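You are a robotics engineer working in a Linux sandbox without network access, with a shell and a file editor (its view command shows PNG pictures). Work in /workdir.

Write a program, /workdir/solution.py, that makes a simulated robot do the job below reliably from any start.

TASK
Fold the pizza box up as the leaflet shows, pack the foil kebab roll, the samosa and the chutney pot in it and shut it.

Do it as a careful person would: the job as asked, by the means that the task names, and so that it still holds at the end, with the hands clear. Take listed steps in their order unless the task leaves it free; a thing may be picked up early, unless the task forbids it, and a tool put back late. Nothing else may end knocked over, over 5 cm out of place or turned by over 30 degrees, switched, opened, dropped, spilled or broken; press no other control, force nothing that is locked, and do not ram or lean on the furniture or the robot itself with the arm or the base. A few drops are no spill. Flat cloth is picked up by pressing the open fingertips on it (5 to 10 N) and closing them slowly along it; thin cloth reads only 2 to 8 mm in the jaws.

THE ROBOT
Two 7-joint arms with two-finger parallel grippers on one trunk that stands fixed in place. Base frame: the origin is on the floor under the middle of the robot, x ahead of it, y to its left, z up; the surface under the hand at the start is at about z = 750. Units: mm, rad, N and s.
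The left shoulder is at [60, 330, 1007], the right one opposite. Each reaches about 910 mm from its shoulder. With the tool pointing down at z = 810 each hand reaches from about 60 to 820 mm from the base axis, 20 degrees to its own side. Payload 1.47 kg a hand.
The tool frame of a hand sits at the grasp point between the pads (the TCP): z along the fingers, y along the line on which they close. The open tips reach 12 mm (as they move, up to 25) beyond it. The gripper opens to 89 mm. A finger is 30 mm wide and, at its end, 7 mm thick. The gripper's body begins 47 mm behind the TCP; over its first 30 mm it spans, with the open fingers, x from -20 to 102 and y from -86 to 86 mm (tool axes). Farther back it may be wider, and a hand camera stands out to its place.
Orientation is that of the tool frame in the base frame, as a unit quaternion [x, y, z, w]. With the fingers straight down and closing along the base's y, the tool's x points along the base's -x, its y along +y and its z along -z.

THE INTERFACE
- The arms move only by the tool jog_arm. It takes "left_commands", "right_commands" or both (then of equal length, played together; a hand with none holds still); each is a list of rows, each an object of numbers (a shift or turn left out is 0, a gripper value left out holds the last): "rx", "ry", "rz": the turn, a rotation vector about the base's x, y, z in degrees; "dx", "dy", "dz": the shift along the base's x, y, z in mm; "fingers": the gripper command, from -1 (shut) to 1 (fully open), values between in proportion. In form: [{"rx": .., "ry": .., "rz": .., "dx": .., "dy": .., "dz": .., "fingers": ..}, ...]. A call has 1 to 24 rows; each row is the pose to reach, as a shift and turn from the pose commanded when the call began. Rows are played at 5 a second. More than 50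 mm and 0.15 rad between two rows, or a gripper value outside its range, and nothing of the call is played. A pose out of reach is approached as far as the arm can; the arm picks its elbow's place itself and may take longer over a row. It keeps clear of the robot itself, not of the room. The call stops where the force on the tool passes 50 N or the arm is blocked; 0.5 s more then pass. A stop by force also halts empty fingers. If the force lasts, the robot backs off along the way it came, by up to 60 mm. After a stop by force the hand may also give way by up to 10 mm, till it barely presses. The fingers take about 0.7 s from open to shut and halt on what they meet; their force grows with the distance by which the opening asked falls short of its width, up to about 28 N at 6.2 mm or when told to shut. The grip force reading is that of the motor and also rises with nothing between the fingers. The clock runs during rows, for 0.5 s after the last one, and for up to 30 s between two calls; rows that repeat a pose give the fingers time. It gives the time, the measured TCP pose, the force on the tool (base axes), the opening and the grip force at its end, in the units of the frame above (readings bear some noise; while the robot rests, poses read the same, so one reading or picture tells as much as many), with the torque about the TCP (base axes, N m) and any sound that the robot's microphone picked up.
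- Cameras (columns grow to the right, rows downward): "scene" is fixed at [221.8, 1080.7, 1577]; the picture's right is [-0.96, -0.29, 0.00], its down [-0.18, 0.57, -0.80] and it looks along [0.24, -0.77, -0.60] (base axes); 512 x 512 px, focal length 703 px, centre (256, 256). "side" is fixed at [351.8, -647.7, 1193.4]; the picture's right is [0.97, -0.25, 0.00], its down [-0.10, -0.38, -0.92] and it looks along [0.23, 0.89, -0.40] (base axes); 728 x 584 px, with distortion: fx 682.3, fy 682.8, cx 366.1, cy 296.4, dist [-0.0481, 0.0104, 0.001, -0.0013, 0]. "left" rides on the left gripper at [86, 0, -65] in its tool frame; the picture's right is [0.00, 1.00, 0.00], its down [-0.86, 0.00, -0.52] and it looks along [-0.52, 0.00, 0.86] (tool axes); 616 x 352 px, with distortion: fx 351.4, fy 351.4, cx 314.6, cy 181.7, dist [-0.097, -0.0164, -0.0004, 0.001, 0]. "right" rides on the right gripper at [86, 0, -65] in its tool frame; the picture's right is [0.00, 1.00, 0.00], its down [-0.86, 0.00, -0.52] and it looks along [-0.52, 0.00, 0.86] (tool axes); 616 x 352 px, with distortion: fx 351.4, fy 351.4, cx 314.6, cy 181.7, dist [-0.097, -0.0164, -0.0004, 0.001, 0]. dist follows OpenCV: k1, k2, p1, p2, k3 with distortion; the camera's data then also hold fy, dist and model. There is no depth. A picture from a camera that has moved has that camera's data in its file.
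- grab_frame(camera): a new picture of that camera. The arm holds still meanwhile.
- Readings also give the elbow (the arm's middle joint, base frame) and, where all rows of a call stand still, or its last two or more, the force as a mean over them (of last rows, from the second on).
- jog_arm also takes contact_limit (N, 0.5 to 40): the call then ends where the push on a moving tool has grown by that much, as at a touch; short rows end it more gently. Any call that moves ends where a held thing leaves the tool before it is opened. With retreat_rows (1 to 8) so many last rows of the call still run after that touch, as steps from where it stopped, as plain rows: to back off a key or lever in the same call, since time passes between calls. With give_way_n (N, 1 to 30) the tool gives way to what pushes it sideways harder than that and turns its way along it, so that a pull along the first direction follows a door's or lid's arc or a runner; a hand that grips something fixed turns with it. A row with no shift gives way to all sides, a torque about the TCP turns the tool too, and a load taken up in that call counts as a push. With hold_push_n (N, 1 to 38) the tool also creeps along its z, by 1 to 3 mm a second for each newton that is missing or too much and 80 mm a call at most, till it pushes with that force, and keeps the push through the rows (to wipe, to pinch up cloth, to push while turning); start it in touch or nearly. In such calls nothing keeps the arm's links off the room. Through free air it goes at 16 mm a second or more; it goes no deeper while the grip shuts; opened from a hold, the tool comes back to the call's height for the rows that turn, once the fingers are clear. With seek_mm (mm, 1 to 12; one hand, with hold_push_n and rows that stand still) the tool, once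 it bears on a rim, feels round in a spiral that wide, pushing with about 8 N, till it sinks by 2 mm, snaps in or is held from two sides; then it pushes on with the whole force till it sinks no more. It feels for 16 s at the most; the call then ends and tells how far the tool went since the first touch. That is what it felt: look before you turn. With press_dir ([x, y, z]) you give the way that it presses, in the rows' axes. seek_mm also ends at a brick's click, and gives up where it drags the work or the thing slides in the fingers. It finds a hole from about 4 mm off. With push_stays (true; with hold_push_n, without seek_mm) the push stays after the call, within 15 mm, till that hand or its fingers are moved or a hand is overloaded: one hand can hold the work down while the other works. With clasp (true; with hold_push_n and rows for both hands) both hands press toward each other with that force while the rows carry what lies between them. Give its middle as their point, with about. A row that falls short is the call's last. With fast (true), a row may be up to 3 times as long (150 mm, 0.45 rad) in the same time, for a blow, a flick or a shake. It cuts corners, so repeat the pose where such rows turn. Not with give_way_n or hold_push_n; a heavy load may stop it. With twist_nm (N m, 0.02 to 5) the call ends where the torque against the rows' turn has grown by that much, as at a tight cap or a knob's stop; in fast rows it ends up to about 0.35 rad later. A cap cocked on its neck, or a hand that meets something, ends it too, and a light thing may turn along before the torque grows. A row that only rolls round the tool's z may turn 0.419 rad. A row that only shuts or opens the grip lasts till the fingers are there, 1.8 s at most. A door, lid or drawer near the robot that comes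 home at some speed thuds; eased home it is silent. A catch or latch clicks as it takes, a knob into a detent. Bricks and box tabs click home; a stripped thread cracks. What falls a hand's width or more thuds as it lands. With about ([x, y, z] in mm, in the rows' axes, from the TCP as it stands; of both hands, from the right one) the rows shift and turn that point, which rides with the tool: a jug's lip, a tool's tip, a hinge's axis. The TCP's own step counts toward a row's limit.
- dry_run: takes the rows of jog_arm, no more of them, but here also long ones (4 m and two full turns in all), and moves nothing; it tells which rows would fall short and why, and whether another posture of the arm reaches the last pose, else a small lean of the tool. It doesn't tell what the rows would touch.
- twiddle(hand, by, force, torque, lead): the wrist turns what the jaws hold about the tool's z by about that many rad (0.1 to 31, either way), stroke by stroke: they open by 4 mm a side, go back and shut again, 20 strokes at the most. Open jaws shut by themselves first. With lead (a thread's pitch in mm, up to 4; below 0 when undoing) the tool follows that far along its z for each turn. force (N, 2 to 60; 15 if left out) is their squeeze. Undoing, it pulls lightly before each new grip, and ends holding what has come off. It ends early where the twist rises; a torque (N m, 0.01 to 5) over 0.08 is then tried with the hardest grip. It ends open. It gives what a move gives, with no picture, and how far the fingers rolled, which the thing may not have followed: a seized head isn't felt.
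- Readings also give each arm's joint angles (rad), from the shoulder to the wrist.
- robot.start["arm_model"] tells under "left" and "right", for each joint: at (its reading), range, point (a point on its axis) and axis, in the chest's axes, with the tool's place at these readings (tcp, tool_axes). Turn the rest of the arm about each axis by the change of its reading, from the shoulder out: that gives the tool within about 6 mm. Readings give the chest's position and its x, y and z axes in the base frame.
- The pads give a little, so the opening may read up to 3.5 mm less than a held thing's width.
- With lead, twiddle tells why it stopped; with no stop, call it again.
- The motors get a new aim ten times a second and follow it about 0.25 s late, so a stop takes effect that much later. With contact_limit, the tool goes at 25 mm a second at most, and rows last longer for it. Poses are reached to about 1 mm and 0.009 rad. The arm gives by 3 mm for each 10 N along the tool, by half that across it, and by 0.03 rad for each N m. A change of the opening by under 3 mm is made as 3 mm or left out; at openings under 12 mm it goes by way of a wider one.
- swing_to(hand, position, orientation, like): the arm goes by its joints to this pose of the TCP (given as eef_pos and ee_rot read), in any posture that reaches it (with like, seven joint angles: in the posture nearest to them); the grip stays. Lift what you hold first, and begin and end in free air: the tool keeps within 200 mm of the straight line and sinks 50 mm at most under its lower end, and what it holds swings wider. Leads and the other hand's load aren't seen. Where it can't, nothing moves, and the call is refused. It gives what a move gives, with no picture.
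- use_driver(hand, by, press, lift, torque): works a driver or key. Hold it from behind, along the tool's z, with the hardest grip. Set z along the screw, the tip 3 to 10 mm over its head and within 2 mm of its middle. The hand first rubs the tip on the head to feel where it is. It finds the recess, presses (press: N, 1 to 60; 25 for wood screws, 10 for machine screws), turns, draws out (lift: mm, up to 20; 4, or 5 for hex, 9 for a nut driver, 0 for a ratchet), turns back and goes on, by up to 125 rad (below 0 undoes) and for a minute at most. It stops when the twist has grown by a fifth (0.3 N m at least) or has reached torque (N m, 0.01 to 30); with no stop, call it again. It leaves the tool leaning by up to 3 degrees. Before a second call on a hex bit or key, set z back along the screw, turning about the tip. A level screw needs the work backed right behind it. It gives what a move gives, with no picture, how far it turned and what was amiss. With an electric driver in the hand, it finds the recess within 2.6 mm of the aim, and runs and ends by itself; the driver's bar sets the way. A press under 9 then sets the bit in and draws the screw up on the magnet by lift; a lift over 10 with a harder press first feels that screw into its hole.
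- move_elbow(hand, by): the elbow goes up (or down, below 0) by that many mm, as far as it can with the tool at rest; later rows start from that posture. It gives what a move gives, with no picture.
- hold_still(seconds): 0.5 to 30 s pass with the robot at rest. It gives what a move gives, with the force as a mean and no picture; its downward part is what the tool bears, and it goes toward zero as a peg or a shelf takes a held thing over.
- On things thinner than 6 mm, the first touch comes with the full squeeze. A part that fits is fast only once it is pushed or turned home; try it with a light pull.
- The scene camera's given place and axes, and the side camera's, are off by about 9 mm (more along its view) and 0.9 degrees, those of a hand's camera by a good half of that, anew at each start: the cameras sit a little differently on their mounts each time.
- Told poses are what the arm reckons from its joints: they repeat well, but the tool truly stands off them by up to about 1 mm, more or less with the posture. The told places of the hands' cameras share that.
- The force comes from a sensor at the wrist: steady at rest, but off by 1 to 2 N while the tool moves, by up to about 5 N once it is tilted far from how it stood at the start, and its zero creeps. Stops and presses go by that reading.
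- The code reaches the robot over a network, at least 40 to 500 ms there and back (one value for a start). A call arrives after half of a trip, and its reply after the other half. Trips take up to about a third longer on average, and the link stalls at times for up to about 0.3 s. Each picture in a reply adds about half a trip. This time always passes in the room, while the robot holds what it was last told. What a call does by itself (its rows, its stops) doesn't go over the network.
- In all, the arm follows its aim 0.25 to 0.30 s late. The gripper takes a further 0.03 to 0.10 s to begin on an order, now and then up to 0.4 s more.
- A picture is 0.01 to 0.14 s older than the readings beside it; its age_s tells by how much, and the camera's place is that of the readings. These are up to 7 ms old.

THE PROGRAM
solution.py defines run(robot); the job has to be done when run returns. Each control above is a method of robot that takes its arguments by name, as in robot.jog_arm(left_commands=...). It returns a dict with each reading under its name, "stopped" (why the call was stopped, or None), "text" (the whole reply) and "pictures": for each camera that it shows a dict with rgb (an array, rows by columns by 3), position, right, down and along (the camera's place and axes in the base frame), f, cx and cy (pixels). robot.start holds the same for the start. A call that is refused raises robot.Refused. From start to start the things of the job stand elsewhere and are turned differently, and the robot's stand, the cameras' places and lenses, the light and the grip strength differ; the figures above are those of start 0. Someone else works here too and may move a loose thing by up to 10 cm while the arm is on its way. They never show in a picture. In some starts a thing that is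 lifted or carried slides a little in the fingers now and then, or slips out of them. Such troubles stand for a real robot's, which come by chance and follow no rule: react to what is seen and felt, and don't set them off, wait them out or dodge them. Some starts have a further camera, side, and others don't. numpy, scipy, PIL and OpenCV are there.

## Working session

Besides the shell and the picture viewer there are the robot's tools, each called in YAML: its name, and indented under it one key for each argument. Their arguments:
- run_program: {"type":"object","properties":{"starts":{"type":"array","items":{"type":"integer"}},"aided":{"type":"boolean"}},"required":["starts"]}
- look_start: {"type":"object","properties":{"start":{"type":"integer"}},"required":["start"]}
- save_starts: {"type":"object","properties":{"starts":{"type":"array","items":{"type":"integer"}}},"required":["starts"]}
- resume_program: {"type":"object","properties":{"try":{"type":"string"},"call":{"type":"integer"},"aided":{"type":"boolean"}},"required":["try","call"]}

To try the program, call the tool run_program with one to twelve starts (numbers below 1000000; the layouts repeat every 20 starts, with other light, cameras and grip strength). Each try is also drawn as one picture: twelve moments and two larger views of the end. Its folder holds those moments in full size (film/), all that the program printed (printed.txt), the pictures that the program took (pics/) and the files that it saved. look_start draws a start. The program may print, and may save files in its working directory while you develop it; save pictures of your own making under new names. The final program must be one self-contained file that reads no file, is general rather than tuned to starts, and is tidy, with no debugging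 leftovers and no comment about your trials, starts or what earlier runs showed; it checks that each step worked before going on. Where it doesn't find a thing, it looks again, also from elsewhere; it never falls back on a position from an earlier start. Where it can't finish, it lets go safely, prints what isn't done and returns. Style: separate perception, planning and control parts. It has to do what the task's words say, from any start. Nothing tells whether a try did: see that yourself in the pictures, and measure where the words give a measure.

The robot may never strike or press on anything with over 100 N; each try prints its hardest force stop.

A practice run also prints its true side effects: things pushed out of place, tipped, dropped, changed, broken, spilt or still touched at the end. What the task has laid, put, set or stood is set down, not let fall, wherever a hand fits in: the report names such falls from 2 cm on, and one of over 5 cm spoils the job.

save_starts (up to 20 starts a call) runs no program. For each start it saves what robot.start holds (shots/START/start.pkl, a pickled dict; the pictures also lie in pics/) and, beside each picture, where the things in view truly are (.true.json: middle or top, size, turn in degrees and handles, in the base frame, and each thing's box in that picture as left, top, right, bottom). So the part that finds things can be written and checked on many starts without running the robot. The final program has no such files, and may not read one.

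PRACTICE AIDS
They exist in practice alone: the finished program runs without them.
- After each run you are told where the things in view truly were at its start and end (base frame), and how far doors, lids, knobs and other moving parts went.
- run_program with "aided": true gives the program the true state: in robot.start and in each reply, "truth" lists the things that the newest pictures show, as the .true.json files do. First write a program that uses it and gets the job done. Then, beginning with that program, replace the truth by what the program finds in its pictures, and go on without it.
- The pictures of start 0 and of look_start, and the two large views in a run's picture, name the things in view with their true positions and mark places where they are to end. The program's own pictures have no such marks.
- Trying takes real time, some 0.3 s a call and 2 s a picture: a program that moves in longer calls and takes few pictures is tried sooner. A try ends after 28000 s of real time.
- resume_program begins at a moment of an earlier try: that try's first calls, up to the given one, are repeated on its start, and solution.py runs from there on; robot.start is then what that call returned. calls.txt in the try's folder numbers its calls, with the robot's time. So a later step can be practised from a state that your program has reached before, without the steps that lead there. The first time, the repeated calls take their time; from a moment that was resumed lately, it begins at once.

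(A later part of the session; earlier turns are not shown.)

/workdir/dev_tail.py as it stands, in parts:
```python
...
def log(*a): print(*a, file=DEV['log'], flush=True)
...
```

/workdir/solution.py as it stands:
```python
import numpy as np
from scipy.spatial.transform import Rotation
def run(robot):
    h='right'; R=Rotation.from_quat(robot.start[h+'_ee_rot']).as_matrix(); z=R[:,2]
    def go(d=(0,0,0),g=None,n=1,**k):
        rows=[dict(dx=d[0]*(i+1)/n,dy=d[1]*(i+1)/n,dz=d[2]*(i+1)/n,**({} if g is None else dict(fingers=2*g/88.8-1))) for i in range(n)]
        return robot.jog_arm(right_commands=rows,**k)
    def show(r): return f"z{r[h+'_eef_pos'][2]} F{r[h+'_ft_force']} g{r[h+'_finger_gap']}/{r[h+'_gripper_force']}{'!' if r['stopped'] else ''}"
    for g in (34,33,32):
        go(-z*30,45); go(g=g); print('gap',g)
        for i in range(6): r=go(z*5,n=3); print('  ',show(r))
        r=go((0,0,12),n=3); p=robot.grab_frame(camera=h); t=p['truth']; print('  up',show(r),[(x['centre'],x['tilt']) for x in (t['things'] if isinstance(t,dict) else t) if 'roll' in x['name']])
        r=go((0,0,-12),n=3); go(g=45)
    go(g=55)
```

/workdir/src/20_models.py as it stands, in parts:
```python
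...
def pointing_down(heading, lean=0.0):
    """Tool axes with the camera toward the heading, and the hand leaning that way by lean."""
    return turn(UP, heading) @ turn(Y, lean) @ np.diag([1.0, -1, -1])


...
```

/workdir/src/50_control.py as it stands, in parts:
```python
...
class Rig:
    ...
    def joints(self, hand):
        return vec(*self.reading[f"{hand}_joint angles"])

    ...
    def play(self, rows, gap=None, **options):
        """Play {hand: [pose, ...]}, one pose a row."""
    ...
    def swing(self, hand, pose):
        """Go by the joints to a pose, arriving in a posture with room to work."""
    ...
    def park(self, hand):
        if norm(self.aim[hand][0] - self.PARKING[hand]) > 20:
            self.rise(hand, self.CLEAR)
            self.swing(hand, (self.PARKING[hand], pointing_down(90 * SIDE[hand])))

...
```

```bash
cd /workdir && cat src/55_skills.py
```

```text
class Finger:
    """A shut hand at work on the box, in a frame with x along its heading and z up from the table."""

    def __init__(self, rig, box, origin):
        self.rig, self.box, self.spot, self.hand = rig, box, origin, origin.hand
        self.origin, self.tool = origin.pose(box)
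        self.frame = turn(UP, box.yaw + origin.heading)
        self.zero = np.zeros(3)

    @property
    def tip(self):
        return (self.rig.pose(self.hand)[0] - self.origin) @ self.frame

    @property
    def aim(self):
        return (self.rig.aim[self.hand][0] - self.origin) @ self.frame

    @property
    def force(self):
        return (self.rig.force(self.hand) - self.zero) @ self.frame

    def pose_at(self, point):
        return self.origin + self.frame @ point, self.tool

    def go(self, *points, step=40):
        self.rig.move(self.hand, *map(self.pose_at, points), step=step)

    def lower(self, point):
        """Come down on a point from above, and take the force there for zero."""
        self.rig.lower(self.hand, self.pose_at(point))
        self.zero = self.rig.force(self.hand)

    def loading(self, force, angle):
        """The shift that brings the push on the end of a flap at this angle to the given force."""
        along = vec(cos(angle), 0, sin(angle))
        return -along * (force - self.force @ along) / 2.2 + Y * self.force[1] / 3

    def prise(self, end, radius, angles):
        """Lift a flat flap by friction on its end, so that it stays up a little, and get under it.

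        Gives where the flap's end and the table were felt, less where they were expected.
        """
        self.go((end + 6, 0, -1), step=2)
        for _ in range(3):
            if self.force[2] > 2 or self.tip[2] < -1:
                break
            self.go(self.aim - 1.5 * UP)
        floor = self.tip[2] if self.force[2] > 2 else 0.7      # beyond the table's edge, none is felt
        light = self.aim + UP * (floor - self.tip[2] + max(0, self.force[2]) / 3.3 + 0.4)
        self.go(light, (end - 3, 0, light[2]), step=2)
        for _ in range(4):
            if self.force[0] > 14:
                break
            shift = self.loading(18, 0)
            sink = 0.33 * (self.frame @ shift) @ self.rig.outward(self.hand)
            self.go(self.aim + shift + UP * (sink + (self.force[2] - 2) / 3), step=3)
        felt = self.tip[0]
        if abs(felt - end) > 7:
            raise Setback("the flap's end was not where it was seen")

        def push(angle):
            """The higher the flap's end, the less of a push it takes, and the sooner it snaps through."""
            return np.interp(angle, (12, 37), (22, 12))

        def arc_to(angle, force):
            now = np.degrees(np.arcsin(np.clip((self.tip[2] - floor) / radius, 0, 1)))
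            unweight = UP * max(0, self.force[2]) / 3 * (now < 2)
            arc = radius * vec(cos(angle) - cos(now), 0, sin(angle) - sin(now))
            return self.aim + arc + self.loading(force, now) + unweight

        self.go(arc_to(5, push(5)), step=3.5)
        for _ in range(5):
            if not 4 < self.force[0] < push(5) - 1:
                break
            self.go(self.aim + 1.5 * self.loading(push(5) + 1, 5), step=2)
        for angle in angles:
            self.go(arc_to(angle, push(angle)), step=3.5)
            if self.force[0] < 4 and angle < 25:
                raise Setback("the finger slipped off the flap's end")
            if self.force[0] < push(angle) / 2 and angle >= 25:
                break
        self.go(arc_to(17, 4), step=5)
        self.go((felt + 5, 0, self.tip[2]), (felt + 5, 0, floor + 1.5), (felt - 4, 0, floor + 1.5), step=6)
        return vec(felt - end, 0, floor)

    def reach_under(self, end):
        """Get under the end of a flap that has been lifted before."""
        self.go((end + 6, 0, 1.5), (end - 4, 0, 1.5), step=4)
        return np.zeros(3)

    def push_up(self, crease, length):
        """From under a flap's end, push it most of the way up; gives the force that this takes."""
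        self.go(*(crease + vec(length * cos(a) + 1.5 * sin(a) - 4, 0, length * (sin(a) - sin(14)) + 1.5)
                  for a in (30, 45, 60)), step=5)
        return self.force[0]

    def push_over(self, crease, length, over, lean):
        """With the hand leaning back, fold a flap on to an angle, dwell there and ease it back."""
        hinge, radius = crease + UP * CARD / 2, length - 7
        self.origin, self.tool = replace(self.spot, lean=lean).pose(self.box)

        def behind(angle):
            return hinge + turn(-Y, angle) @ vec(radius, 0, -CARD / 2)

        if over < 110:
            self.go(behind(over) - 3 * UP, step=9)
            self.go(behind(75) - 3 * UP, behind(45), behind(45) + 10 * X, step=7)
            return
        self.go(behind(90) - 3 * UP, *map(behind, (105, 120, 135)), step=9)
        for _ in range(14):
            arm = self.tip - hinge
            angle = bearing(arm[0], arm[2]) + 1.4
            if norm(self.force) > 24 or angle > over - 1:
                break
            along, _, onward = turn(-Y, angle).T
            outward = np.clip(self.force @ along / 3 + (radius - np.hypot(arm[0], arm[2])) / 2, -2, 2)
            ahead = np.clip(1.1 * (over - angle), 2, 5.5)
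            self.go(self.aim + onward * ahead + along * outward + Y * self.force[1] / 3, step=3)
        self.rig.wait(2.5)
        self.go(*map(behind, (135, 120, 105)), step=8)
        self.go(behind(90), behind(75), step=2.5)
        self.go(crease + vec(18, 0, length + 15))

    def stand_front_up(self, crease):
        """From under the inner wall's end, raise the front wall and tip the inner wall over it."""
        radius = FRONT_LENGTH - 6
        for angle in (16, 24, 33, 43, 55, 68, 82):
            if angle > 16:
                wanted = np.interp(angle, (20, 45, 70), (4.5, 3.5, 3))
                radius += np.clip(0.6 * (self.force[0] - wanted), -2, 3) * cos(angle)
            self.go(crease + vec(radius * cos(angle), 0, radius * sin(angle) - 13), step=6)
        self.go(*(crease + vec(-2 - 42 * sin(a), 0, 56 + 42 * cos(a)) for a in (30, 45, 60, 75)), step=6)
        if self.force[2] < 1.5:
            raise Setback("the front wall did not come up with the finger")


class WallRoller:
    """The right hand rolling the inner wall over the ears and working its tabs into their slots."""

    HAND = "right"

    def __init__(self, rig, box, zero):
        self.rig, self.box, self.zero = rig, box, zero

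    def jaws(self, outer, inner, height, step=5, higher=0.0):
        """Put the fingertips' faces at two values of the box's y, at wish the inner one higher."""
        gap = np.hypot(inner - outer, higher)
        axes = turn(self.box.axes[:, 0], bearing(inner - outer, higher)) @ pointing_down(self.box.yaw)
        middle = self.box.at((0, (outer + inner) / 2, height + higher / 2))
        self.rig.move(self.HAND, (tcp_for(middle, axes, gap), axes), step=step, gap=gap)

    def relax(self, down):
        """Give way to the forces on the shut jaws, but for a push down."""
        position, axes = self.rig.aim[self.HAND]
        give = (self.rig.force(self.HAND) - self.zero - down * UP) / (4, 4, 3)
        self.rig.play({self.HAND: [(position + give, axes)]}, 0)

    def rock(self, angles, finger, down):
        """Tilt the shut jaws, angle by angle, about the tip of the outer (-1) or inner (1) finger."""
        for angle in angles:
            position, axes = self.rig.aim[self.HAND]
            pivot = position + 25 * axes[:, 2] + finger * self.box.axes[:, 1] * self.rig.gap(self.HAND) / 2
            tilt = turn(self.box.axes[:, 0], angle)
            self.rig.play({self.HAND: [(pivot + tilt @ (position - pivot), tilt @ axes)]}, 0)
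            self.relax(down)

    def roll_to(self, angle, outer):
        inner = -90 + 38 * sin(angle) - 1.5 * cos(angle)
        self.jaws(outer, inner, 56 + 38 * cos(angle) + 1.5 * sin(angle) - (6.4 if angle > 110 else 0))

    def straddle(self):
        """With one finger on the inner wall, open the other behind the front wall."""
        self.jaws(-56.5, -56.5, 68, 40)
        self.jaws(-80, -56.5, 68, 40)
        self.jaws(-104, -54, 66, 40)
        self.roll_to(90, -104)
        self.roll_to(105, -102)

    def catch(self):
        """Straddle a wall that has been rolled before and has sprung back, and push it upright."""
        self.jaws(-146, -66, HOVER - 50, 40)
        self.jaws(-146, -66, 36, 12)
        self.jaws(-99, -25, 36)
        if norm(self.rig.force(self.HAND) - self.zero) > 9:
            raise Setback("the front wall would not come upright")
        self.jaws(-99, -27, 42, higher=24)
        self.jaws(-99, -54, 46, higher=17)
        self.jaws(-99, -54, 44)

    def roll(self):
        """Close the jaws on both walls, bearing the inner one down."""
        for angle, outer in ((120, -99), (135, -98.5), (150, -98), (165, -98), (175, -98)):
            self.roll_to(angle, outer)
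        self.rig.set_gap(self.HAND, 0)
        if not 5 < self.rig.gap(self.HAND) < 27:
            raise Setback("the inner wall did not roll over")

    def latch(self):
        """Rock the tabs over the base and back until both have clicked home."""
        clicks = self.rig.clicks
        for _ in range(3):
            self.relax(2)
        for _ in range(3):
            self.rock((4, 4, 4, -4, -4, -4), -1, 2)
            self.rig.wait(2)
            self.rock((-4, -4, -4, 4, 4, 4), 1, 6)
            if self.rig.clicks >= clicks + 2:
                break

    def press_home(self):
        """Let go and press the wall's top down with a finger; gives the height at which it ends."""
        self.rig.set_gap(self.HAND, 25)
        self.rig.shift(self.HAND, 50 * UP)
        self.rig.set_gap(self.HAND, 0)
        finger = Finger(self.rig, self.box, Spot(self.HAND, (0, -90, 0), 0))
        finger.lower((0, 0, 62))
        for _ in range(8):
            finger.go(finger.aim - 3.5 * UP)
            if finger.force[2] > 29:
                break
        height = finger.tip[2]
        finger.go((0, 0, 70), step=10)
        return height


class FoodHandler:
    """One hand taking a food up with a light squeeze, carrying it and setting it down."""

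    FIRM, EMPTY = 2.0, 0.4      # the squeezes above which a hold is firm, and under which there is none
    BEAR = 3.5                  # the push on a food's top with which it is slid

    def __init__(self, rig, hand, kind):
        self.rig, self.hand, self.kind = rig, hand, kind
        self.holds = list(kind.holds)

    def tighten(self):
        """Close the jaws until the hold is firm, but no farther than the food bears."""
        while self.holds and self.rig.squeeze(self.hand) < self.FIRM:
            self.rig.set_gap(self.hand, self.holds.pop(0))
        if self.rig.squeeze(self.hand) < self.EMPTY:
            self.rig.laden = False
            raise Setback(f"the {self.kind.name} is not in the fingers")

    def pick(self, take):
        rig, hand, wide = self.rig, self.hand, self.kind.wide
        rig.move(hand, take.pose(wide, back=55), gap=wide)
        rig.move(hand, take.pose(wide, back=5), step=6, contact_limit=4)
        rig.move(hand, take.pose(self.kind.grip), gap=self.kind.grip + 10)
        rig.set_gap(hand, self.holds.pop(0))
        self.tighten()
        rig.laden = True
        self.carry(take, 12, back=3, step=6)

    def carry(self, grip, lift, back=0.0, **options):
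        """Move with the food, taking a firmer hold wherever it shifts in the fingers."""
        for _ in range(5):
            try:
                self.rig.move(self.hand, grip.pose(self.kind.grip, lift, back), **options)
                return self.tighten()
            except Slip:
                self.rig.wait(0.5)
                self.tighten()
        raise Setback(f"the {self.kind.name} keeps slipping")

    def carry_along(self, grips, height):
        """Carry the food over the places of these grips."""
        for grip in grips:
            back = 0 if grip is grips[-1] else 15
            self.carry(grip, height + back * grip.axes[2, 2], back, step=25)

    def set_down(self, put):
        """Lower the food until it bears, let go and draw the hand out."""
        rig, hand = self.rig, self.hand
        self.carry(put, 16, step=12, contact_limit=4)
        zero = rig.force(hand)
        rig.laden = False
        for lift in np.arange(13.5, -2, -2.5):
            rig.move(hand, put.pose(self.kind.grip, lift))
            if (rig.force(hand) - zero)[2] > 1.8:
                break
        rig.set_gap(hand, self.kind.width + 12)
        rig.move(hand, put.pose(self.kind.grip, lift, back=40), step=12)
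        rig.move(hand, put.hover(self.kind.grip))

    def slide(self, press, shift):
        """Slide the food over what it lies on, with the shut fingertips on its top."""
        rig, hand = self.rig, self.hand
        rig.lower(hand, press.pose(0, FOOD_HEIGHT + 6))
        zero = rig.force(hand)

        def lack():
            return self.BEAR - (rig.force(hand) - zero)[2]

        for _ in range(12):
            if lack() < 1:
                break
            rig.shift(hand, -1.5 * UP)
        count = int(norm(shift) / 7) + 1
        for _ in range(count):
            rig.shift(hand, shift / count - UP * np.clip(lack() / 3.3, -1.5, 1), step=4)
            if norm(rig.force(hand) - zero) > 2 * self.BEAR:
                break
        rig.shift(hand, 40 * UP, step=10)
```

```bash
cd /workdir && cat src/60_job.py
```

```text
# ======================================================================================
# The job
# ======================================================================================

class Job:
    """The leaflet's steps, the packing and the shutting. A step that fails is tried anew."""

    TRIES = 4

    def __init__(self, robot):
        self.rig = Rig(robot)
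        self.watch = Watch(self.rig)
        self.shunned = []       # places of the box at which an arm did not get to the work of this step
        self.set_down = set()   # the foods that a hand has set down in the box

    @property
    def box(self):
        return self.watch.box

    @property
    def planner(self):
        return Planner(self.rig.arms, self.watch.table, self.shunned)

    def steps(self):
        return [("find the blank and the foods", self.watch.survey),
                ("fold one side up", self.fold_first_side),
                ("fold the other side up", self.fold_second_side),
                *((f"fold the {end} ears in", partial(self.fold_ears, end)) for end in END_PINS),
                ("stand the front wall up and roll it over", self.roll_front),
                *((f"fold the lid's {fold.name} up", partial(self.fold_flap, fold, LID_WORK)) for fold in LID_FLAPS),
                ("raise the lid", self.raise_lid),
                *((f"pack the {kind.name}", partial(self.pack, KINDS[:i + 1])) for i, kind in enumerate(KINDS)),
                ("shut the lid", self.shut_lid)]

    def carry_out(self):
        steps = self.steps()
        while steps and self.attempt(*steps[0]):
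            steps.pop(0)
        self.withdraw()
        print("Not done: " + "; ".join(title for title, _ in steps) if steps else "The box is packed and shut.")

    def attempt(self, title, step):
        self.shunned.clear()
        for count in range(self.TRIES):
            try:
                if count and self.watch.table:
                    self.withdraw()
                    self.watch.find_again()
                step()
                return True
            except Setback as setback:
                print(f"Setback in the step '{title}': {setback}")
                if isinstance(setback, OutOfReach):
                    self.shunned.append(self.box)
        return False

    def withdraw(self):
        """Let go of whatever is held or pressed, and take both hands clear."""
        self.rig.laden = False
        for hand in sorted(HANDS, key=self.rig.pressing.__contains__):
            for action in (self.rig.unpin, self.rig.let_go, partial(self.rig.rise, height=self.rig.CLEAR)):
                with suppress(Setback):
                    action(hand)
        for hand in (*HANDS, "left"):
            with suppress(Setback):
                self.rig.park(hand)

    def take_by_wall(self, side, goal=None):
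        """Grip a side wall, which sets it upright; at wish, slide the box by it to a goal."""
        rig, low, high = self.rig, wall_spot(side), wall_spot(side, HOVER)
        rig.bring({low.hand: high.pose(self.box)})
        self.watch.follow(self.watch.views(low.hand))
        rig.set_gap(low.hand, 36)
        rig.lower(low.hand, low.pose(self.box))
        rig.grip_card(low.hand)
        if goal:
            rig.move(low.hand, *map(low.pose, self.planner.route(self.box, goal)), step=15)
            self.watch.box = replace(goal, folds=self.box.folds)
        self.watch.box = self.box.folded({f"{side} side": 90})
        rig.set_gap(low.hand, 30)
        rig.move(low.hand, high.pose(self.box))
        rig.set_gap(low.hand, 0)
        self.watch.follow(self.watch.views(low.hand))

    def standing_sides(self):
        return [side for side in HANDS if self.box.fold(f"{side} side") > 79]

    def settle_box(self, work):
        """Slide the box to where the hands can do this work."""
        for _ in range(3):
            goal = self.planner.place(self.box, work)
            if goal is self.box:
                return
            self.take_by_wall(max(HANDS, key=lambda side: min(60, self.box.fold(f"{side} side"))), goal)
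            if self.box.apart(goal) < 12:
                return
        raise Setback("the box would not go to its place")

    def pin_down(self, pin, force, lookout, brace=(0, 0, 0)):
        """Pin the card with one hand, and take a look at it with the other."""
        rig = self.rig
        rig.bring({spot.hand: spot.at_height(HOVER).pose(self.box) for spot in (lookout, pin)})
        if self.watch.follow(self.watch.views(lookout.hand)) > 40:
            raise Setback("the box has been moved")
        rig.lower(pin.hand, pin.at_height(CARD + 3).pose(self.box))
        rig.pin(pin.hand, force, self.box.axes @ brace)
        if self.watch.follow(self.watch.views(lookout.hand)) > 15:
            raise Setback("the box has been moved")

    def fold_first_side(self):
        if not self.standing_sides():
            self.fold_flap(self.planner.first_fold(self.box))

    def fold_second_side(self):
        for side in HANDS:
            fold = side_fold(side, side)
            self.fold_flap(fold, TRAY_WORK + fold.pairs())
        for side in HANDS:
            self.take_by_wall(side)

    def fold_flap(self, fold, work=None):
        """Fold a flap, unless it stands already; at wish, slide the box to the place for some work first."""
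        if self.box.fold(fold.name) > fold.rest - 14:
            return
        if work:
            self.settle_box(work)
        length = fold.panel.length
        lookout = fold.spot(length + 6, HOVER)
        self.pin_down(fold.pin, 37, lookout, fold.brace * fold.panel.outward)
        finger = Finger(self.rig, self.box, fold.spot(0))
        finger.lower((length + 6, 0, 6))
        ears = [name for name, panel in PANELS.items() if panel.parent == fold.name]
        self.watch.expect({fold.name: self.box.fold(fold.name)})
        flat = self.box.fold(fold.name) < 12
        crease = finger.prise(length, length, (11, 22, 33)) if flat else finger.reach_under(length)
        if finger.push_up(crease, length) < 1.5 and flat:
            raise Setback(f"the {fold.name} did not come up with the finger")
        finger.push_over(crease, length, fold.over, fold.lean)
        self.watch.expect({fold.name: fold.rest, **dict.fromkeys(ears, -35)})
        self.rig.shift(finger.hand, 40 * UP)
        self.rig.move(finger.hand, lookout.pose(self.box))
        self.rig.unpin(fold.pin.hand)
        self.watch.follow(self.watch.views(finger.hand), doubt=[fold.name, *ears])
        if self.box.fold(fold.name) < fold.rest - 14:
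            raise Setback(f"the {fold.name} did not stay up")

    def fold_ears(self, end):
        rig, pin = self.rig, END_PINS[end]
        sides = [side for side in ("right", "left") if self.box.fold(f"{side} {end} ear") < 70]
        if not sides:
            return
        self.settle_box(TRAY_WORK)
        lookouts = [ear_spot(side, end, 0).at_height(HOVER) for side in sides]
        self.pin_down(pin, 16, lookouts[0])
        for side, lookout in zip(sides, lookouts):
            name, hand = f"{side} {end} ear", lookout.hand
            if lookout is not lookouts[0]:
                rig.move(hand, lookout.pose(self.box))
                self.watch.follow(self.watch.views(hand))

            def poses(*angles, clear=0):
                return [ear_spot(side, end, angle, clear).pose(self.box) for angle in angles]

            first = min(self.box.fold(name), 0) - 18
            rig.lower(hand, *poses(first, clear=8))
            rig.move(hand, *poses(*np.linspace(first, 158, 15)), step=14)
            jammed = norm(rig.force(hand)) > 9
            rig.wait(2.5)
            rig.move(hand, *poses(140, 120, 105), step=8)
            rig.move(hand, *poses(90, 72), step=3)
            rig.rise(hand, TABLE + 110)
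            rig.move(hand, lookout.pose(self.box))
            self.watch.expect({name: 86})
            moved = self.watch.follow(self.watch.views(hand), doubt=[name])
            if jammed or moved > 14 or self.box.fold(name) < 70:
                self.watch.expect({name: 0})
                raise Setback(f"the {name} did not go in")
        rig.unpin(pin.hand)

    def roll_front(self):
        rig = self.rig
        self.settle_box(TRAY_WORK)
        for side in HANDS:
            self.take_by_wall(side)
        self.watch.expect({name: self.box.fold(name) for name in FRONT_PANELS})
        roller = self.straddle_front()
        roller.roll()
        roller.latch()
        height = roller.press_home()
        rig.move(roller.HAND, FRONT.spot(40, HOVER).pose(self.box))
        rig.unpin(FRONT.pin.hand)
        self.watch.expect(dict.fromkeys(FRONT_PANELS, 90))
        self.watch.follow(self.watch.views(roller.HAND), doubt=["front wall", "wall top"])
        if self.box.fold("front wall") < 80 or not 50 < height < 60:
            raise Setback("the inner wall's tabs did not take")
        tray = [name for name in PANELS if name.endswith(("side", "ear", *FRONT_PANELS))]
        self.watch.lock({name: 86 if "back ear" in name else 90 for name in tray})

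    def straddle_front(self):
        """Stand the front wall up from however it lies, and get the jaws round it and the inner wall."""
        rig, curl = self.rig, sum(map(self.box.fold, FRONT_PANELS))
        if curl > 125:
            self.pin_down(FAR_PIN, 25, FRONT.spot(FRONT_LENGTH + 6))
            roller = WallRoller(rig, self.box, rig.force(WallRoller.HAND))
            roller.catch()
            return roller
        self.pin_down(FRONT.pin, 35, FRONT.spot(FRONT_LENGTH + 6), FRONT.brace * FRONT.panel.outward)
        finger = Finger(rig, self.box, FRONT.spot(0))
        finger.lower((FRONT_LENGTH + 6, 0, 6))
        crease = finger.prise(FRONT_LENGTH, 57.5, (10, 20, 30, 37, 43)) if curl < 10 else finger.reach_under(FRONT_LENGTH)
        finger.stand_front_up(crease)
        x, y, _ = self.box.at(-Y * (crease[0] + 0.8))
        roller = WallRoller(rig, replace(self.box, x=x, y=y), finger.zero)
        roller.straddle()
        return roller

    def raise_lid(self):
        """Break the back wall's crease in by swinging the lid up by a wing."""
        rig, hand = self.rig, wing_spot(0).hand
        if self.box.fold("back wall") > 15:
            return
        self.settle_box(LID_WORK)
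        self.pin_down(LID_PIN, 20, wing_spot(0, 16, 55))

        def poses(*angles, out=0, off=0):
            return [wing_spot(angle, out, off).pose(self.box) for angle in angles]

        rig.move(hand, *poses(0, out=16, off=55), gap=55)
        rig.move(hand, *poses(0, out=16), step=15, contact_limit=7)
        rig.move(hand, *poses(0), step=4, gap=20)
        rig.grip_card(hand)
        self.watch.expect({"back wall": 26, "lid": -1})
        rig.move(hand, *poses(*np.linspace(4, 76, 17)), step=14)
        rig.wait(2.5)
        rig.move(hand, *poses(*range(70, 29, -5)), step=12)
        rig.set_gap(hand, 14)
        rig.move(hand, *poses(30, out=16), step=4, gap=55)
        rig.move(hand, *poses(30, out=16, off=55), step=15)
        rig.unpin(LID_PIN.hand)
        rig.rise(hand, TABLE + 280, gap=0)
        self.watch.follow(self.watch.views(hand), doubt=["back wall"])
        if self.box.fold("back wall") < 15:
            raise Setback("the lid did not stay up")

    def pack(self, kinds):
        """Put those of the foods into the box that are not in it yet, and see that they all lie there."""
        watch = self.watch
        for kind in kinds:
            if kind.name not in watch.foods:
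                raise Setback(f"the {kind.name} was not found")
            if kind.name not in self.set_down or not watch.foods[kind.name].lies_in(self.box):
                if not any(food.lies_in(self.box) for food in watch.foods.values()):
                    self.settle_box(CLASP_WORK)
                self.make_room(kind)
                self.transfer(kind)
        lookout = Spot("left", (0, 15, HOVER), -90)
        self.rig.bring({lookout.hand: lookout.pose(self.box)})
        views = watch.views(lookout.hand)
        watch.follow(views)
        for kind in kinds:
            food = watch.spot_food(kind, views, self.box.origin, 75)
            if food is None or not food.lies_in(self.box):
                raise Setback(f"the {kind.name} does not lie in the box")

    def others(self, kind):
        return [food for food in self.watch.foods.values() if food.kind is not kind]

    def make_room(self, kind):
        """Slide a food that is hard to grip to where it is easier."""
        rig, watch = self.rig, self.watch
        for _ in range(3):
            slide = self.planner.slide(watch.foods[kind.name], self.box, self.others(kind))
            if slide is None:
                return
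            press, shift = slide
            rig.bring({press.hand: press.hover(0)})
            food = watch.spot_food(kind, watch.views(press.hand), press.point, 125)
            if food and norm(food.centre - press.point) < 12:
                FoodHandler(rig, press.hand, kind).slide(replace(press, point=food.centre), shift)
                rig.move(press.hand, press.hover(0))
                watch.spot_food(kind, watch.views(press.hand), press.point + shift, 60)

    def transfer(self, kind):
        """Carry a food into the box; if anything is in the way, put it back."""
        self.set_down.discard(kind.name)
        take, put = self.close_in(kind)
        way, height = self.planner.carriage(take, put, self.box)
        handler = FoodHandler(self.rig, take.hand, kind)
        try:
            handler.pick(take)
            handler.carry_along(way, height)
            if self.watch.follow(self.watch.views(OTHER[take.hand])) > 12:
                raise Setback("the box has been moved")
            handler.set_down(put)
            self.set_down.add(kind.name)
        except Setback:
            if self.rig.laden:
                self.rig.rise(take.hand, put.pose(kind.grip, height)[0][2])
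                handler.carry_along([take], height)
                handler.set_down(take)
            raise

    def close_in(self, kind):
        """Bring an open hand over a food, looking from afar and then from near, and plan its transfer."""
        rig, watch = self.rig, self.watch
        others, gap = self.others(kind), kind.wide
        take, put = self.planner.transfer(watch.foods[kind.name], self.box, others)
        low = False
        for _ in range(8):
            if low:
                rig.move(take.hand, take.pose(gap, back=55), gap=gap)
            else:
                rig.bring({take.hand: take.hover(gap)})
            food = watch.spot_food(kind, watch.views(take.hand), take.point, 25 if low else 125)
            if food is None and not low:
                break
            if food is None:
                low = False
                continue
            before = take
            take, put = self.planner.transfer(food, self.box, others, like=take)
            steady = take.hand == before.hand and norm(turn_between(take.axes, before.axes)) < 0.3
            if low and steady and norm(take.point - before.point) < 8:
                return take, put
            low = steady and norm(take.point - before.point) < 40
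        raise Setback(f"the {kind.name} was lost from sight")

    def shut_lid(self):
        rig = self.rig
        if self.box.fold("lid") < 60:
            self.settle_box(CLASP_WORK)
            self.swing_lid_over()
        lookout = Spot("left", (0, -45, HOVER + 40), 0)
        rig.bring({lookout.hand: lookout.pose(self.box)})
        self.watch.follow(self.watch.views(lookout.hand), doubt=["lid"])
        if self.box.fold("lid") < 60:
            raise Setback("the lid sprang open")
        finger = Finger(rig, self.box, lookout.at_height(0))
        finger.go((0, 0, 130))
        finger.zero = rig.force(finger.hand)
        for height in (110, 95, 85, 75, 68, 62, 58, 55, 53, 51):
            finger.go((0, 0, height), step=6)
            if finger.force[2] > 10:
                break
        rig.wait(2.5)
        finger.go((0, 0, 65), step=3)
        rig.move(finger.hand, Spot("left", (110, 0, HOVER), 0).pose(self.box))
        self.watch.expect({"lid": 90})
        self.watch.follow(self.watch.views(finger.hand), doubt=["lid"])
        if self.box.fold("lid") < 86:
            raise Setback("the lid does not stay shut")

    def swing_lid_over(self):
        """Clasp the wings upright between two fingers and carry the lid over until they are inside."""
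        rig, watch = self.rig, self.watch

        def paths(*places):
            return {hand: [clasp_spot(hand, *place).pose(self.box) for place in places] for hand in HANDS}

        def beside(half_width, lift=0.0):
            return self.box.fold("back wall"), self.box.fold("lid"), 140, half_width, lift

        # The right hand comes in from the front, under the left arm.
        rig.bring({"left": clasp_spot("left", *beside(128, 70)).pose(self.box),
                   "right": clasp_spot("right", *CLASP_END, 70, 110).pose(self.box)})
        rig.move_both(paths(beside(128, 70)), 22)
        if watch.follow(watch.views(*HANDS)) > 40:
            raise Setback("the box has been moved")
        rig.move_both(paths(beside(128, 60), beside(128)), 15, contact_limit=7)
        zero = {hand: rig.force(hand) for hand in HANDS}
        rig.move_both(paths(beside(100)), 8)
        rig.move_both(paths(beside(85.5)), 4)
        for stretch in SHUTTING:
            if stretch is not SHUTTING[0]:
                watch.follow(watch.views(*HANDS))
            if any((rig.force(hand) - zero[hand]) @ self.box.axes[:, 0] * SIDE[hand] < 1 for hand in HANDS):
                watch.expect({fold.name: fold.rest for fold in LID_FLAPS})
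                raise Setback("a wing slipped from the fingers")
            watch.lock({"left wing": 90, "right wing": 90, "flap": 100})
            rig.move_both(paths(*stretch), 10)
            watch.expect({"back wall": min(stretch[-1][0] - 5, 88), "lid": stretch[-1][1]})
        rig.move_both(paths((*CLASP_END, 96)), 3)
        rig.move_both(paths((*CLASP_END, 105, 40)))


def run(robot):
    Job(robot).carry_out()
```

```bash
cd /workdir && cat src/10_geometry.py src/20_models.py && cat dev_tail.py && cat build.py
```

```text
"""Fold a pizza box from its flat blank, pack three foods in it and shut it.

Parts, in order: geometry, models (box, gripper, arms), perception, planning, control, the job.
Lengths are in mm, forces in N and angles in degrees, but for the arms' joints (rad).
"""
import itertools
from contextlib import suppress
from dataclasses import dataclass, field, replace
from functools import partial

import cv2
import numpy as np
from scipy import ndimage
from scipy.spatial import cKDTree
from scipy.spatial.distance import cdist
from scipy.spatial.transform import Rotation

# ======================================================================================
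# Geometry
# ======================================================================================

TABLE = 750.0
X, Y, UP = np.eye(3)
HANDS = ("left", "right")
SIDE = {"left": 1, "right": -1}
OTHER = {"left": "right", "right": "left"}


class Setback(Exception):
    """A step did not go as it should."""


class Slip(Setback):
    """What a hand carries has shifted in its fingers, or left them."""


class OutOfReach(Setback):
    """An arm could not get to a pose."""


def vec(*values):
    return np.array(values, float)


def norm(v):
    return float(np.linalg.norm(v))


def unit(v):
    return np.asarray(v, float) / norm(v)


def sin(degrees):
    return np.sin(np.radians(degrees))


def cos(degrees):
    return np.cos(np.radians(degrees))


def bearing(x, y):
    return float(np.degrees(np.arctan2(y, x)))


def wrap(degrees, period=360):
    return (degrees + period / 2) % period - period / 2


def turn(axis, degrees):
    return Rotation.from_rotvec(unit(axis) * degrees, degrees=True).as_matrix()


def turn_between(first, second):
    """The rotation vector (rad) that takes the first axes into the second."""
    return Rotation.from_matrix(second @ first.T).as_rotvec()


def along_outline(corners, spacing):
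    """Evenly spread points on a closed, anticlockwise outline, and its outward normals there."""
    points, normals = [], []
    for a, b in zip(corners, np.roll(corners, -1, 0)):
        count = max(1, round(norm(b - a) / spacing))
        points += [a + (b - a) * (i + 0.5) / count for i in range(count)]
        normals += [np.cross(unit(b - a), UP)] * count
    return np.array(points), np.array(normals)


def inside(corners, points):
    """Which of the points lie within a polygon (even-odd rule, first two coordinates)."""
    x, y = points[..., 0, None], points[..., 1, None]
    a, b = corners, np.roll(corners, -1, 0)
    spans = (a[:, 1] > y) != (b[:, 1] > y)
    left_of = ((b[:, 0] - a[:, 0]) * (y - a[:, 1]) > (b[:, 1] - a[:, 1]) * (x - a[:, 0]))
    return (spans & (left_of == (b[:, 1] > a[:, 1]))).sum(-1) % 2 == 1


# ======================================================================================
# Models
# ======================================================================================
# The box's own frame has its origin on the table under the middle of the base, x toward
# the right side and y toward the lid.

CARD = 3.0
SIDE_HINGE, END_HINGE, WALL = 91.5, 96.5, 53.0
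EAR_HINGE, LID_HINGE, WING_HINGE, FLAP_HINGE = 93.3, 149.2, 87.0, 332.3


class Panel:
    """One panel of the blank: its flat outline and the crease on which it hangs."""

    def __init__(self, parent, crease, outward, outline):
        self.parent = parent
        self.crease = vec(*crease, CARD / 2)
        self.outward = vec(*outward, 0)
        corners = np.array([(x, y, CARD / 2) for x, y in outline])
        anticlockwise = np.cross(corners, np.roll(corners, -1, 0))[:, 2].sum() > 0
        self.corners = corners if anticlockwise else corners[::-1]
        self.length = float(((corners - self.crease) @ self.outward).max())
        self.rim, self.rim_normals = along_outline(self.corners, 5)
        self.outline = np.vstack([np.linspace(a, b, 12, endpoint=False)
                                  for a, b in zip(self.corners, np.roll(self.corners, -1, 0))])
        low, high = corners.min(0) + 3, corners.max(0) - 2
        grid = np.array([(x, y, CARD / 2) for x in np.arange(low[0], high[0], 9)
                         for y in np.arange(low[1], high[1], 9)])
        self.face = grid[inside(corners, grid)]


def make_panels():
    def both(half):
        return half + [(-x, y) for x, y in reversed(half)]

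    panels = {
        "base": Panel(None, (0, 0), (0, 1), both([(SIDE_HINGE, -END_HINGE), (SIDE_HINGE, END_HINGE)])),
        "front wall": Panel("base", (0, -END_HINGE), (0, -1), both([(93, -END_HINGE), (93, -150)])),
        "wall top": Panel("front wall", (0, -150), (0, -1), both([(88.5, -150), (88.5, -156.5)])),
        "inner wall": Panel("wall top", (0, -156.5), (0, -1), both(
            [(88.5, -156.5), (86, -207.5), (68, -207.5), (67, -209.5), (34, -209.5), (33, -207.5)])),
        "back wall": Panel("base", (0, END_HINGE), (0, 1), both([(93, END_HINGE), (93, LID_HINGE)])),
        "lid": Panel("back wall", (0, LID_HINGE), (0, 1), both([(88, LID_HINGE), (88, FLAP_HINGE)])),
        "flap": Panel("lid", (0, FLAP_HINGE), (0, 1), both([(82, FLAP_HINGE), (70, 378)])),
    }
    side = [(SIDE_HINGE, -EAR_HINGE), (144.5, -EAR_HINGE), (144.5, EAR_HINGE), (SIDE_HINGE, EAR_HINGE)]
    ear = [(95, EAR_HINGE), (143, EAR_HINGE), (143, 132), (133, 152), (95, 152)]
    wing = [(WING_HINGE, 155), (98, 159.5), (107.5, 167), (115.2, 175.5), (122.5, 186.5), (132.4, 207),
            (132.4, 309.5), (WING_HINGE, 327)]
    for name, sx in (("left", -1), ("right", 1)):
        panels[f"{name} side"] = Panel("base", (sx * SIDE_HINGE, 0), (sx, 0), [(sx * x, y) for x, y in side])
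        panels[f"{name} wing"] = Panel("lid", (sx * WING_HINGE, 260), (sx, 0), [(sx * x, y) for x, y in wing])
        for end, sy in (("front", -1), ("back", 1)):
            panels[f"{name} {end} ear"] = Panel(
                f"{name} side", (sx * 119, sy * EAR_HINGE), (0, sy), [(sx * x, sy * y) for x, y in ear])
    return panels


PANELS = make_panels()


@dataclass
class Box:
    """Where the box lies and how far each of its creases is folded."""
    x: float = 0.0
    y: float = 0.0
    yaw: float = 0.0
    folds: dict = field(default_factory=dict)

    @property
    def origin(self):
        return vec(self.x, self.y, TABLE)

    @property
    def axes(self):
        return turn(UP, self.yaw)

    def at(self, point):
        """A point of the box's frame in the base frame."""
        return self.origin + np.asarray(point, float) @ self.axes.T

    def local(self, point):
        return (point - self.origin) @ self.axes

    def fold(self, name):
        return self.folds.get(name, 0.0)

    def folded(self, folds):
        return replace(self, folds={**self.folds, **folds})

    def frames(self):
        """For each panel, the rotation and shift that take its flat points into the base frame."""
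        frames = {None: (self.axes, self.origin)}
        for name, panel in PANELS.items():
            axes, shift = frames[panel.parent]
            hinge = turn(np.cross(panel.outward, UP), self.fold(name))
            frames[name] = axes @ hinge, shift + axes @ (panel.crease - hinge @ panel.crease)
        del frames[None]
        return frames

    def points(self, part, names=PANELS):
        """The "corners", "rim" or "face" points of the named panels, in the base frame."""
        frames = self.frames()
        return {name: getattr(PANELS[name], part) @ frames[name][0].T + frames[name][1] for name in names}

    def cloud(self, names=PANELS):
        return np.vstack([*self.points("rim", names).values(), *self.points("face", names).values()])

    def apart(self, other):
        """How far the base's corners lie from those of the box at another place."""
        corners = PANELS["base"].corners
        return float(np.linalg.norm(self.at(corners) - other.at(corners), axis=1).max())


BLADE = 15.0        # half the width of a finger
OPEN = 88.8
CAMERA_PLACE = vec(86, 0, -65)
CAMERA_AXES = np.column_stack([Y, unit([-0.856, 0, -0.517]), unit([-0.517, 0, 0.856])])
BALL = np.array([unit(v) for v in itertools.product((-1, 0, 1), repeat=3) if any(v)])


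def tip_reach(gap):
    """How far the fingertips reach beyond the TCP at this opening."""
    return float(np.interp(gap, [0, 21.9, 44.7, 66.9, OPEN], [24.1, 25.1, 23.8, 19.3, 12.1]))


def block(xs, ys, zs):
    return np.array(list(itertools.product(xs, ys, zs)), float)


def finger_blocks(gap, grow=0.0):
    """The corners, in the tool's frame, of blocks that enclose the fingers and their links."""
    tip, face = tip_reach(gap) + grow, gap / 2 - grow
    parts = [(BLADE, 7, 0, 40), (10, 14, 10, 45), (BLADE + 3, 27, 38, 75), (BLADE + 3, 42, 66, 100)]
    return [block((-wide - grow, wide + grow), (side * face, side * (face + thick + 2 * grow)), (tip - near, tip - far))
            for wide, thick, near, far in parts for side in (-1, 1)]


def hand_points(gap):
    """Points on the fingers, the gripper's body and the camera, in the tool's frame."""
    fingers = [block(*(np.linspace(low, high, 3) for low, high in zip(corners.min(0), corners.max(0))))
               for corners in finger_blocks(gap)]
    body = block(np.linspace(-35, 35, 4), np.linspace(-50, 50, 6), (-47, -80))
    camera = block((55, 75, 92, 110), (-21, 0, 21), (-62, -90))
    return np.vstack([*fingers, body, camera])


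def pointing_down(heading, lean=0.0):
    """Tool axes with the camera toward the heading, and the hand leaning that way by lean."""
    return turn(UP, heading) @ turn(Y, lean) @ np.diag([1.0, -1, -1])


def tcp_for(point, axes, gap=0.0, edge=0.0):
    """The TCP that puts the fingertips at the point; edge picks a place across the blade."""
    return point - axes @ vec(edge, 0, tip_reach(gap))


class Arm:
    """Kinematics of one arm, from the model that the robot gives."""

    SWIVELS = (0.6, 0.9, 0.3, 1.2, 0.0, -0.4)    # third joint: the elbow stands outward by choice
    WEIGHTS = vec(1, 1, 1, 200, 200, 200)

    def __init__(self, hand, start):
        model, chest = start["arm_model"][hand], vec(*start["chest position"])
        self.side = SIDE[hand]
        self.home = vec(*model["at"])
        self.limits = np.array(model["range"])
        self.pivots = np.array(model["point"]) + chest
        self.axes = np.array([unit(axis) for axis in model["axis"]])
        self.tcp = model["tcp"] + chest
        self.tool = Rotation.from_matrix(np.transpose(model["tool_axes"])).as_matrix()
        self.shoulder = self.pivots[0]

    def forward(self, joints):
        """The TCP, the tool's axes, and each joint's place and axis."""
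        turns = Rotation.from_rotvec(self.axes * (joints - self.home)[:, None]).as_matrix()
        rotation, shift, places, axes = np.eye(3), np.zeros(3), [], []
        for step, pivot, axis in zip(turns, self.pivots, self.axes):
            places.append(rotation @ pivot + shift)
            axes.append(rotation @ axis)
            shift, rotation = shift + rotation @ (pivot - step @ pivot), rotation @ step
        return rotation @ self.tcp + shift, rotation @ self.tool, np.array(places), np.array(axes)

    def solve(self, position, tool, swivel):
        """Joints for a tool pose with the third joint at swivel, or None."""
        away = position - self.shoulder
        azimuth = np.arctan2(away[1], away[0])
        joints = vec(-self.side * azimuth - swivel, 0.3, swivel, 1.6, 0, 1.3, 0)
        spin = turn_between(self.forward(joints)[1], tool)
        joints[6] = spin @ self.forward(joints)[3][6]
        for _ in range(40):
            tcp, now, places, axes = self.forward(joints)
            error = self.WEIGHTS * np.r_[position - tcp, turn_between(now, tool)]
            if norm(error) < 0.5:
                joints[6] = wrap(joints[6], 2 * np.pi)
                return joints
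            jacobian = self.WEIGHTS[:, None] * np.vstack([np.cross(axes, tcp - places).T, axes.T])
            jacobian[:, 2] = 0
            change = jacobian.T @ np.linalg.solve(jacobian @ jacobian.T + 100 * np.eye(6), error)
            joints += change * min(1, 0.3 / np.abs(change).max())
        return None

    def room(self, joints):
        """How far the joints are from the nearest end of their ranges."""
        return np.minimum(joints - self.limits[:, 0], self.limits[:, 1] - joints).min()

    def posture(self, position, tool):
        """Joints for a tool pose that keep clear of the joints' ends, or None."""
        best, most = None, 0.03
        for swivel in self.SWIVELS:
            joints = self.solve(position, tool, swivel)
            if joints is None:
                break
            room = self.room(joints)
            if room > 0.35:
                return joints
            if room > most:
                best, most = joints, room
        return best

    def links(self, joints):
        """Points along the middles of the upper arm, the forearm and the wrist."""
        tcp, tool, places, _ = self.forward(joints)
        knots = [*places[[0, 2, 3, 4, 6]], tcp - 85 * tool[:, 2]]
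        links = [np.linspace(a, b, 2 + int(norm(b - a) / 20)) for a, b in zip(knots, knots[1:])]
        return links[0], np.vstack(links[1:3]), np.vstack(links[3:])

    def spheres(self, joints):
        """Rows of centre and radius of spheres that enclose the arm and its hand."""
        tcp, tool = self.forward(joints)[:2]
        arm = np.vstack(self.links(joints))
        hand = np.array([(0, 0, 12, 22), (0, 0, -10, 30), (0, 0, -35, 42), (0, 0, -55, 55),
                         (55, 0, -85, 30), (92, 0, -76, 34), (-45, 0, -100, 35)])
        return np.vstack([np.c_[arm, np.full(len(arm), 64)], np.c_[tcp + hand[:, :3] @ tool.T, hand[:, 3]]])



# ---- development tail: logging against the truth ----
import pickle, time, traceback, zlib, base64
np.set_printoptions(precision=1, suppress=True, linewidth=200)
DEV = dict(calls=0, truth={}, shots=[], step='', log=open('log.txt', 'w'))
SHORT = {'left side': 'ls', 'right side': 'rs', 'left front ear': 'lfe', 'right front ear': 'rfe', 'left back ear': 'lbe', 'right back ear': 'rbe',
         'front wall': 'fw', 'wall top': 'wt', 'inner wall': 'iw', 'back wall': 'bw', 'lid': 'l', 'flap': 'lf', 'left wing': 'llw', 'right wing': 'rlw'}
def tname(n): return 'pizza box ' + {'flap': 'lid flap', 'left wing': 'left lid wing', 'right wing': 'right lid wing'}.get(n, n)
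def log(*a): print(*a, file=DEV['log'], flush=True)
def tfolds(): return {n: DEV['truth'][tname(n)].get('now') for n in SHORT if tname(n) in DEV['truth']}
def tstate():
    b = DEV['truth'].get('pizza box', {})
    return f"[{b.get('centre')} {b.get('yaw')} " + ' '.join(f"{SHORT[n]}={v:.0f}" for n, v in tfolds().items() if v is not None and abs(v) > .5) + ']'
_call = Rig.call
def call(self, control, **a):
    DEV['calls'] += 1
    try: r = _call(self, control, **a)
    except Setback as e:
        log('  #', DEV['calls'], 'REFUSED', str(e)[:200]); raise
    t = r.get('truth')
    if t: DEV['truth'].update({x['name']: x for x in (t['things'] if isinstance(t, dict) else t)})
    if control not in ('grab_frame', 'dry_run'):
        hs = [h for h in HANDS if h + '_commands' in a or a.get('hand') == h]
        held = [f"({h[0]} F{vec(*r[h+'_ft_force'])})" for h in self.pressing if h not in hs]
        extra = [l for l in r['text'].split('\n') if not l.startswith(('left_', 'right_', 'chest', 't:', 'left joints', 'right joints', 'stops so far'))]
        log('  #', DEV['calls'], round(r['t'], 1), control[:4], *[f"{h[0]} {vec(*r[h+'_eef_pos'])} F{vec(*r[h+'_ft_force'])} g{r[h+'_finger_gap']}/{r[h+'_gripper_force']}" for h in hs], *held, tstate(), *[e[:150] for e in extra])
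    return r
Rig.call = call
_shot = Watch.shot
def shot(self, hand, picture=None):
    s = _shot(self, hand, picture); pic = {**s[1], 'rgb': cv2.imencode('.webp', s[1]['rgb'], [cv2.IMWRITE_WEBP_QUALITY, 101])[1]}
    DEV['shots'].append(dict(n=DEV['calls'], step=DEV['step'], shot=(s[0], pic, *s[2:]), box=(self.box.x, self.box.y, self.box.yaw, dict(self.box.folds)), loose=list(self.loose), truth=dict(DEV['truth'])))
    return s
Watch.shot = shot
_fit = fit_box
def fit_box(views, box, *a, **k):
    b, q = _fit(views, box, *a, **k); t = DEV['truth'].get('pizza box'); tf = tfolds()
    err = f"err {b.x-t['centre'][0]:.1f} {b.y-t['centre'][1]:.1f} {b.yaw-t['yaw']:.1f}" if t else f'{b.x:.1f} {b.y:.1f} {b.yaw:.1f}'
    log(f"FIT {len(DEV['shots'])-1} q={q:.2f} {err}", *[f"{SHORT[n]}={b.fold(n):.0f}/{tf.get(n)}" for n in (a[0] if a else ())])
    return b, q
_food = find_food
def find_food(kind, views, *a):
    f = _food(kind, views, *a); t = DEV['truth'].get(kind.name)
    log(f"FOOD {len(DEV['shots'])-1} {kind.name} s={f.score:.2f} {f.centre[:2]} {f.yaw:.0f}", t and (t['centre'], t['yaw'], t['tilt']))
    if t and OPT.get('true_food'):
        yaw = t['yaw'] + 90 * (kind.name == 'samosa')
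        return Food(kind, vec(*t['centre'][:2], TABLE) - (kind.name == 'samosa') * 6.3 * turn(UP, yaw)[:, 1], yaw)
    return f
def state(job):
    w = job.watch; t = w.table
    return dict(cams={h: (c.white, c.offset) for h, c in w.cameras.items()}, box=(w.box.x, w.box.y, w.box.yaw, w.box.folds), loose=w.loose,
                foods={n: (f.centre, f.yaw) for n, f in w.foods.items()}, aim=job.rig.aim,
                table=t and (t.edge, np.uint8(t.to_clutter == 0), np.uint8(t.to_things == 0)), arm=DEV['arm'], calls=DEV['calls'])
def restore(job, s):
    w = job.watch; K = {k.name: k for k in KINDS}
    w.cameras = {h: Camera(*c) for h, c in s['cams'].items()}; w.box = Box(*s['box']); w.loose = s['loose']
    w.foods = {n: Food(K[n], *f) for n, f in s['foods'].items()}; job.rig.aim = s['aim']
    t = w.table = Table.__new__(Table); t.chart = Chart((150, -600), (950, 800), 2.5); t.edge = s['table'][0]; DEV['calls'] = s['calls']
    t.to_clutter, t.to_things = (np.float32(ndimage.distance_transform_edt(m == 0) * 2.5) for m in s['table'][1:])
_attempt = Job.attempt
def attempt(self, title, step):
    DEV['step'] = title; DEV.setdefault('states', {})[title] = pickle.dumps(state(self))
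    log('STEP', title, 'call', DEV['calls'], 'cpu', round(time.process_time()))
    def logged():
        try: step()
        except Setback as e:
            log('SETBACK', e, 'line', [f.lineno for f in traceback.extract_tb(e.__traceback__)], [f.name for f in traceback.extract_tb(e.__traceback__)]); raise
    ok = _attempt(self, title, logged); log('DONE' if ok else 'FAILED', title, tstate()); return ok
Job.attempt = attempt
def run(robot):
    s = OPT.get('state') and pickle.loads(zlib.decompress(base64.b64decode(OPT['state'])))
    if s: robot.start.update(s['arm'])
    DEV['arm'] = {k: robot.start[k] for k in ('arm_model', 'chest position')}
    job = Job(robot); Job.TRIES = OPT.get('tries', Job.TRIES); steps = job.steps()
    if s: restore(job, s)
    job.steps = lambda: [steps[i] for i in OPT.get('steps', range(len(steps)))]
    if OPT.get('nosettle'): job.settle_box = lambda stage: None
    try: (experiment if OPT.get('exp') else Job.carry_out)(job)
    finally: pickle.dump(dict(shots=DEV['shots'], states=DEV.get('states'), cams=state(job)['cams']), open('dev.pkl', 'wb'))
if OPT.get('drop'):
    _along = FoodHandler.carry_along; DROPPED = set()
    def carry_along(self, grips, height):
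        name = self.kind.name
        if name in DROPPED or len(grips) < 3: return _along(self, grips, height)
        DROPPED.add(name); rng = np.random.default_rng(int(abs(self.rig.reading['t'] * 1000)))
        back = rng.uniform(0, 150); way = grips[1].point - grips[2].point
        at = replace(grips[2], point=grips[2].point + unit(way) * back)
        _along(self, [grips[0], grips[1], at] if back < norm(way) else [grips[0], at], height)
        log('DROPPING', name, round(back)); self.rig.laden = False; self.rig.set_gap(self.hand, self.kind.width + 10); self.rig.wait(1)
        raise Setback('test drop')
    FoodHandler.carry_along = carry_along
"""build.py final | build.py [key=value ...]  (steps=range(..), tries=, true_food=1, resume=RUN:stepindex)"""
import glob,sys,pickle,zlib,base64
src=''.join(open(f).read() for f in sorted(glob.glob('/workdir/src/*.py')))
if sys.argv[1:]!=['final']:
    opt={}
    for a in sys.argv[1:]:
        k,v=a.split('=',1)
        if k=='resume':
            r,i=v.split(':'); st=pickle.load(open(glob.glob(f'/workdir/runs/{r}*/dev.pkl')[0],'rb'))['states']
            t=[k for k in st if i in k][0]; opt['state']=base64.b64encode(zlib.compress(st[t])).decode(); print(t,'call',pickle.loads(st[t])['calls'])
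        else:
            opt[k]=eval(v); opt[k]=list(opt[k]) if isinstance(opt[k],range) else opt[k]
    src+=f'\nOPT = {opt!r}\n'+open('/workdir/dev_tail.py').read()
    if opt.get('exp'): src+=open(f"/workdir/{opt['exp']}.py").read()
compile(src,'solution.py','exec'); open('/workdir/solution.py','w').write(src); print(src.count('\n'),'lines')
```

```bash
cd /workdir && cat > e1.py <<'EOF'

import re
def experiment(job):
    rig = job.rig
    rig.play({h: [rig.aim[h]] for h in HANDS}, 0)
    for hand in HANDS:
        rig.park(OTHER[hand])
        for heading in ((180, 195) if hand == 'left' else (180, 195, -90)):
            for y in ((60, 130, 200, 260, 330, 400) if hand == 'left' else (60, 0, -70, -140, -210)):
                try: rig.swing(hand, (vec(440, y, 930), pointing_down(heading)))
                except Setback as e:
                    log('NOSWING', hand, heading, y, e); continue
                out = []
                for z in (774, 810, 850, 944):
                    xs = np.arange(430, 195, -10)
                    rows = [rig.row(hand, (vec(x, y, z), pointing_down(heading)), None) for x in xs]
                    r = rig.robot.dry_run(**{hand + '_commands': rows})
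                    t = r['text']
                    if not out and y in (60,): log('TXT', t[:400])
                    m = re.search(r'row[s]? (\d+)', t)
                    why = 'body' if 'body' in t else 'joint' if 'joint' in t else ''
                    out.append(f"z{z}: x{xs[int(m.group(1)) - 1] if m and 'short' in t else '-'} {why}")
                log('MAP', hand, heading, y, *out, rig.joints(hand).round(2).tolist())
        rig.park(hand)
EOF
python3 build.py "exp='e1'"
```

```text
2199 lines
```

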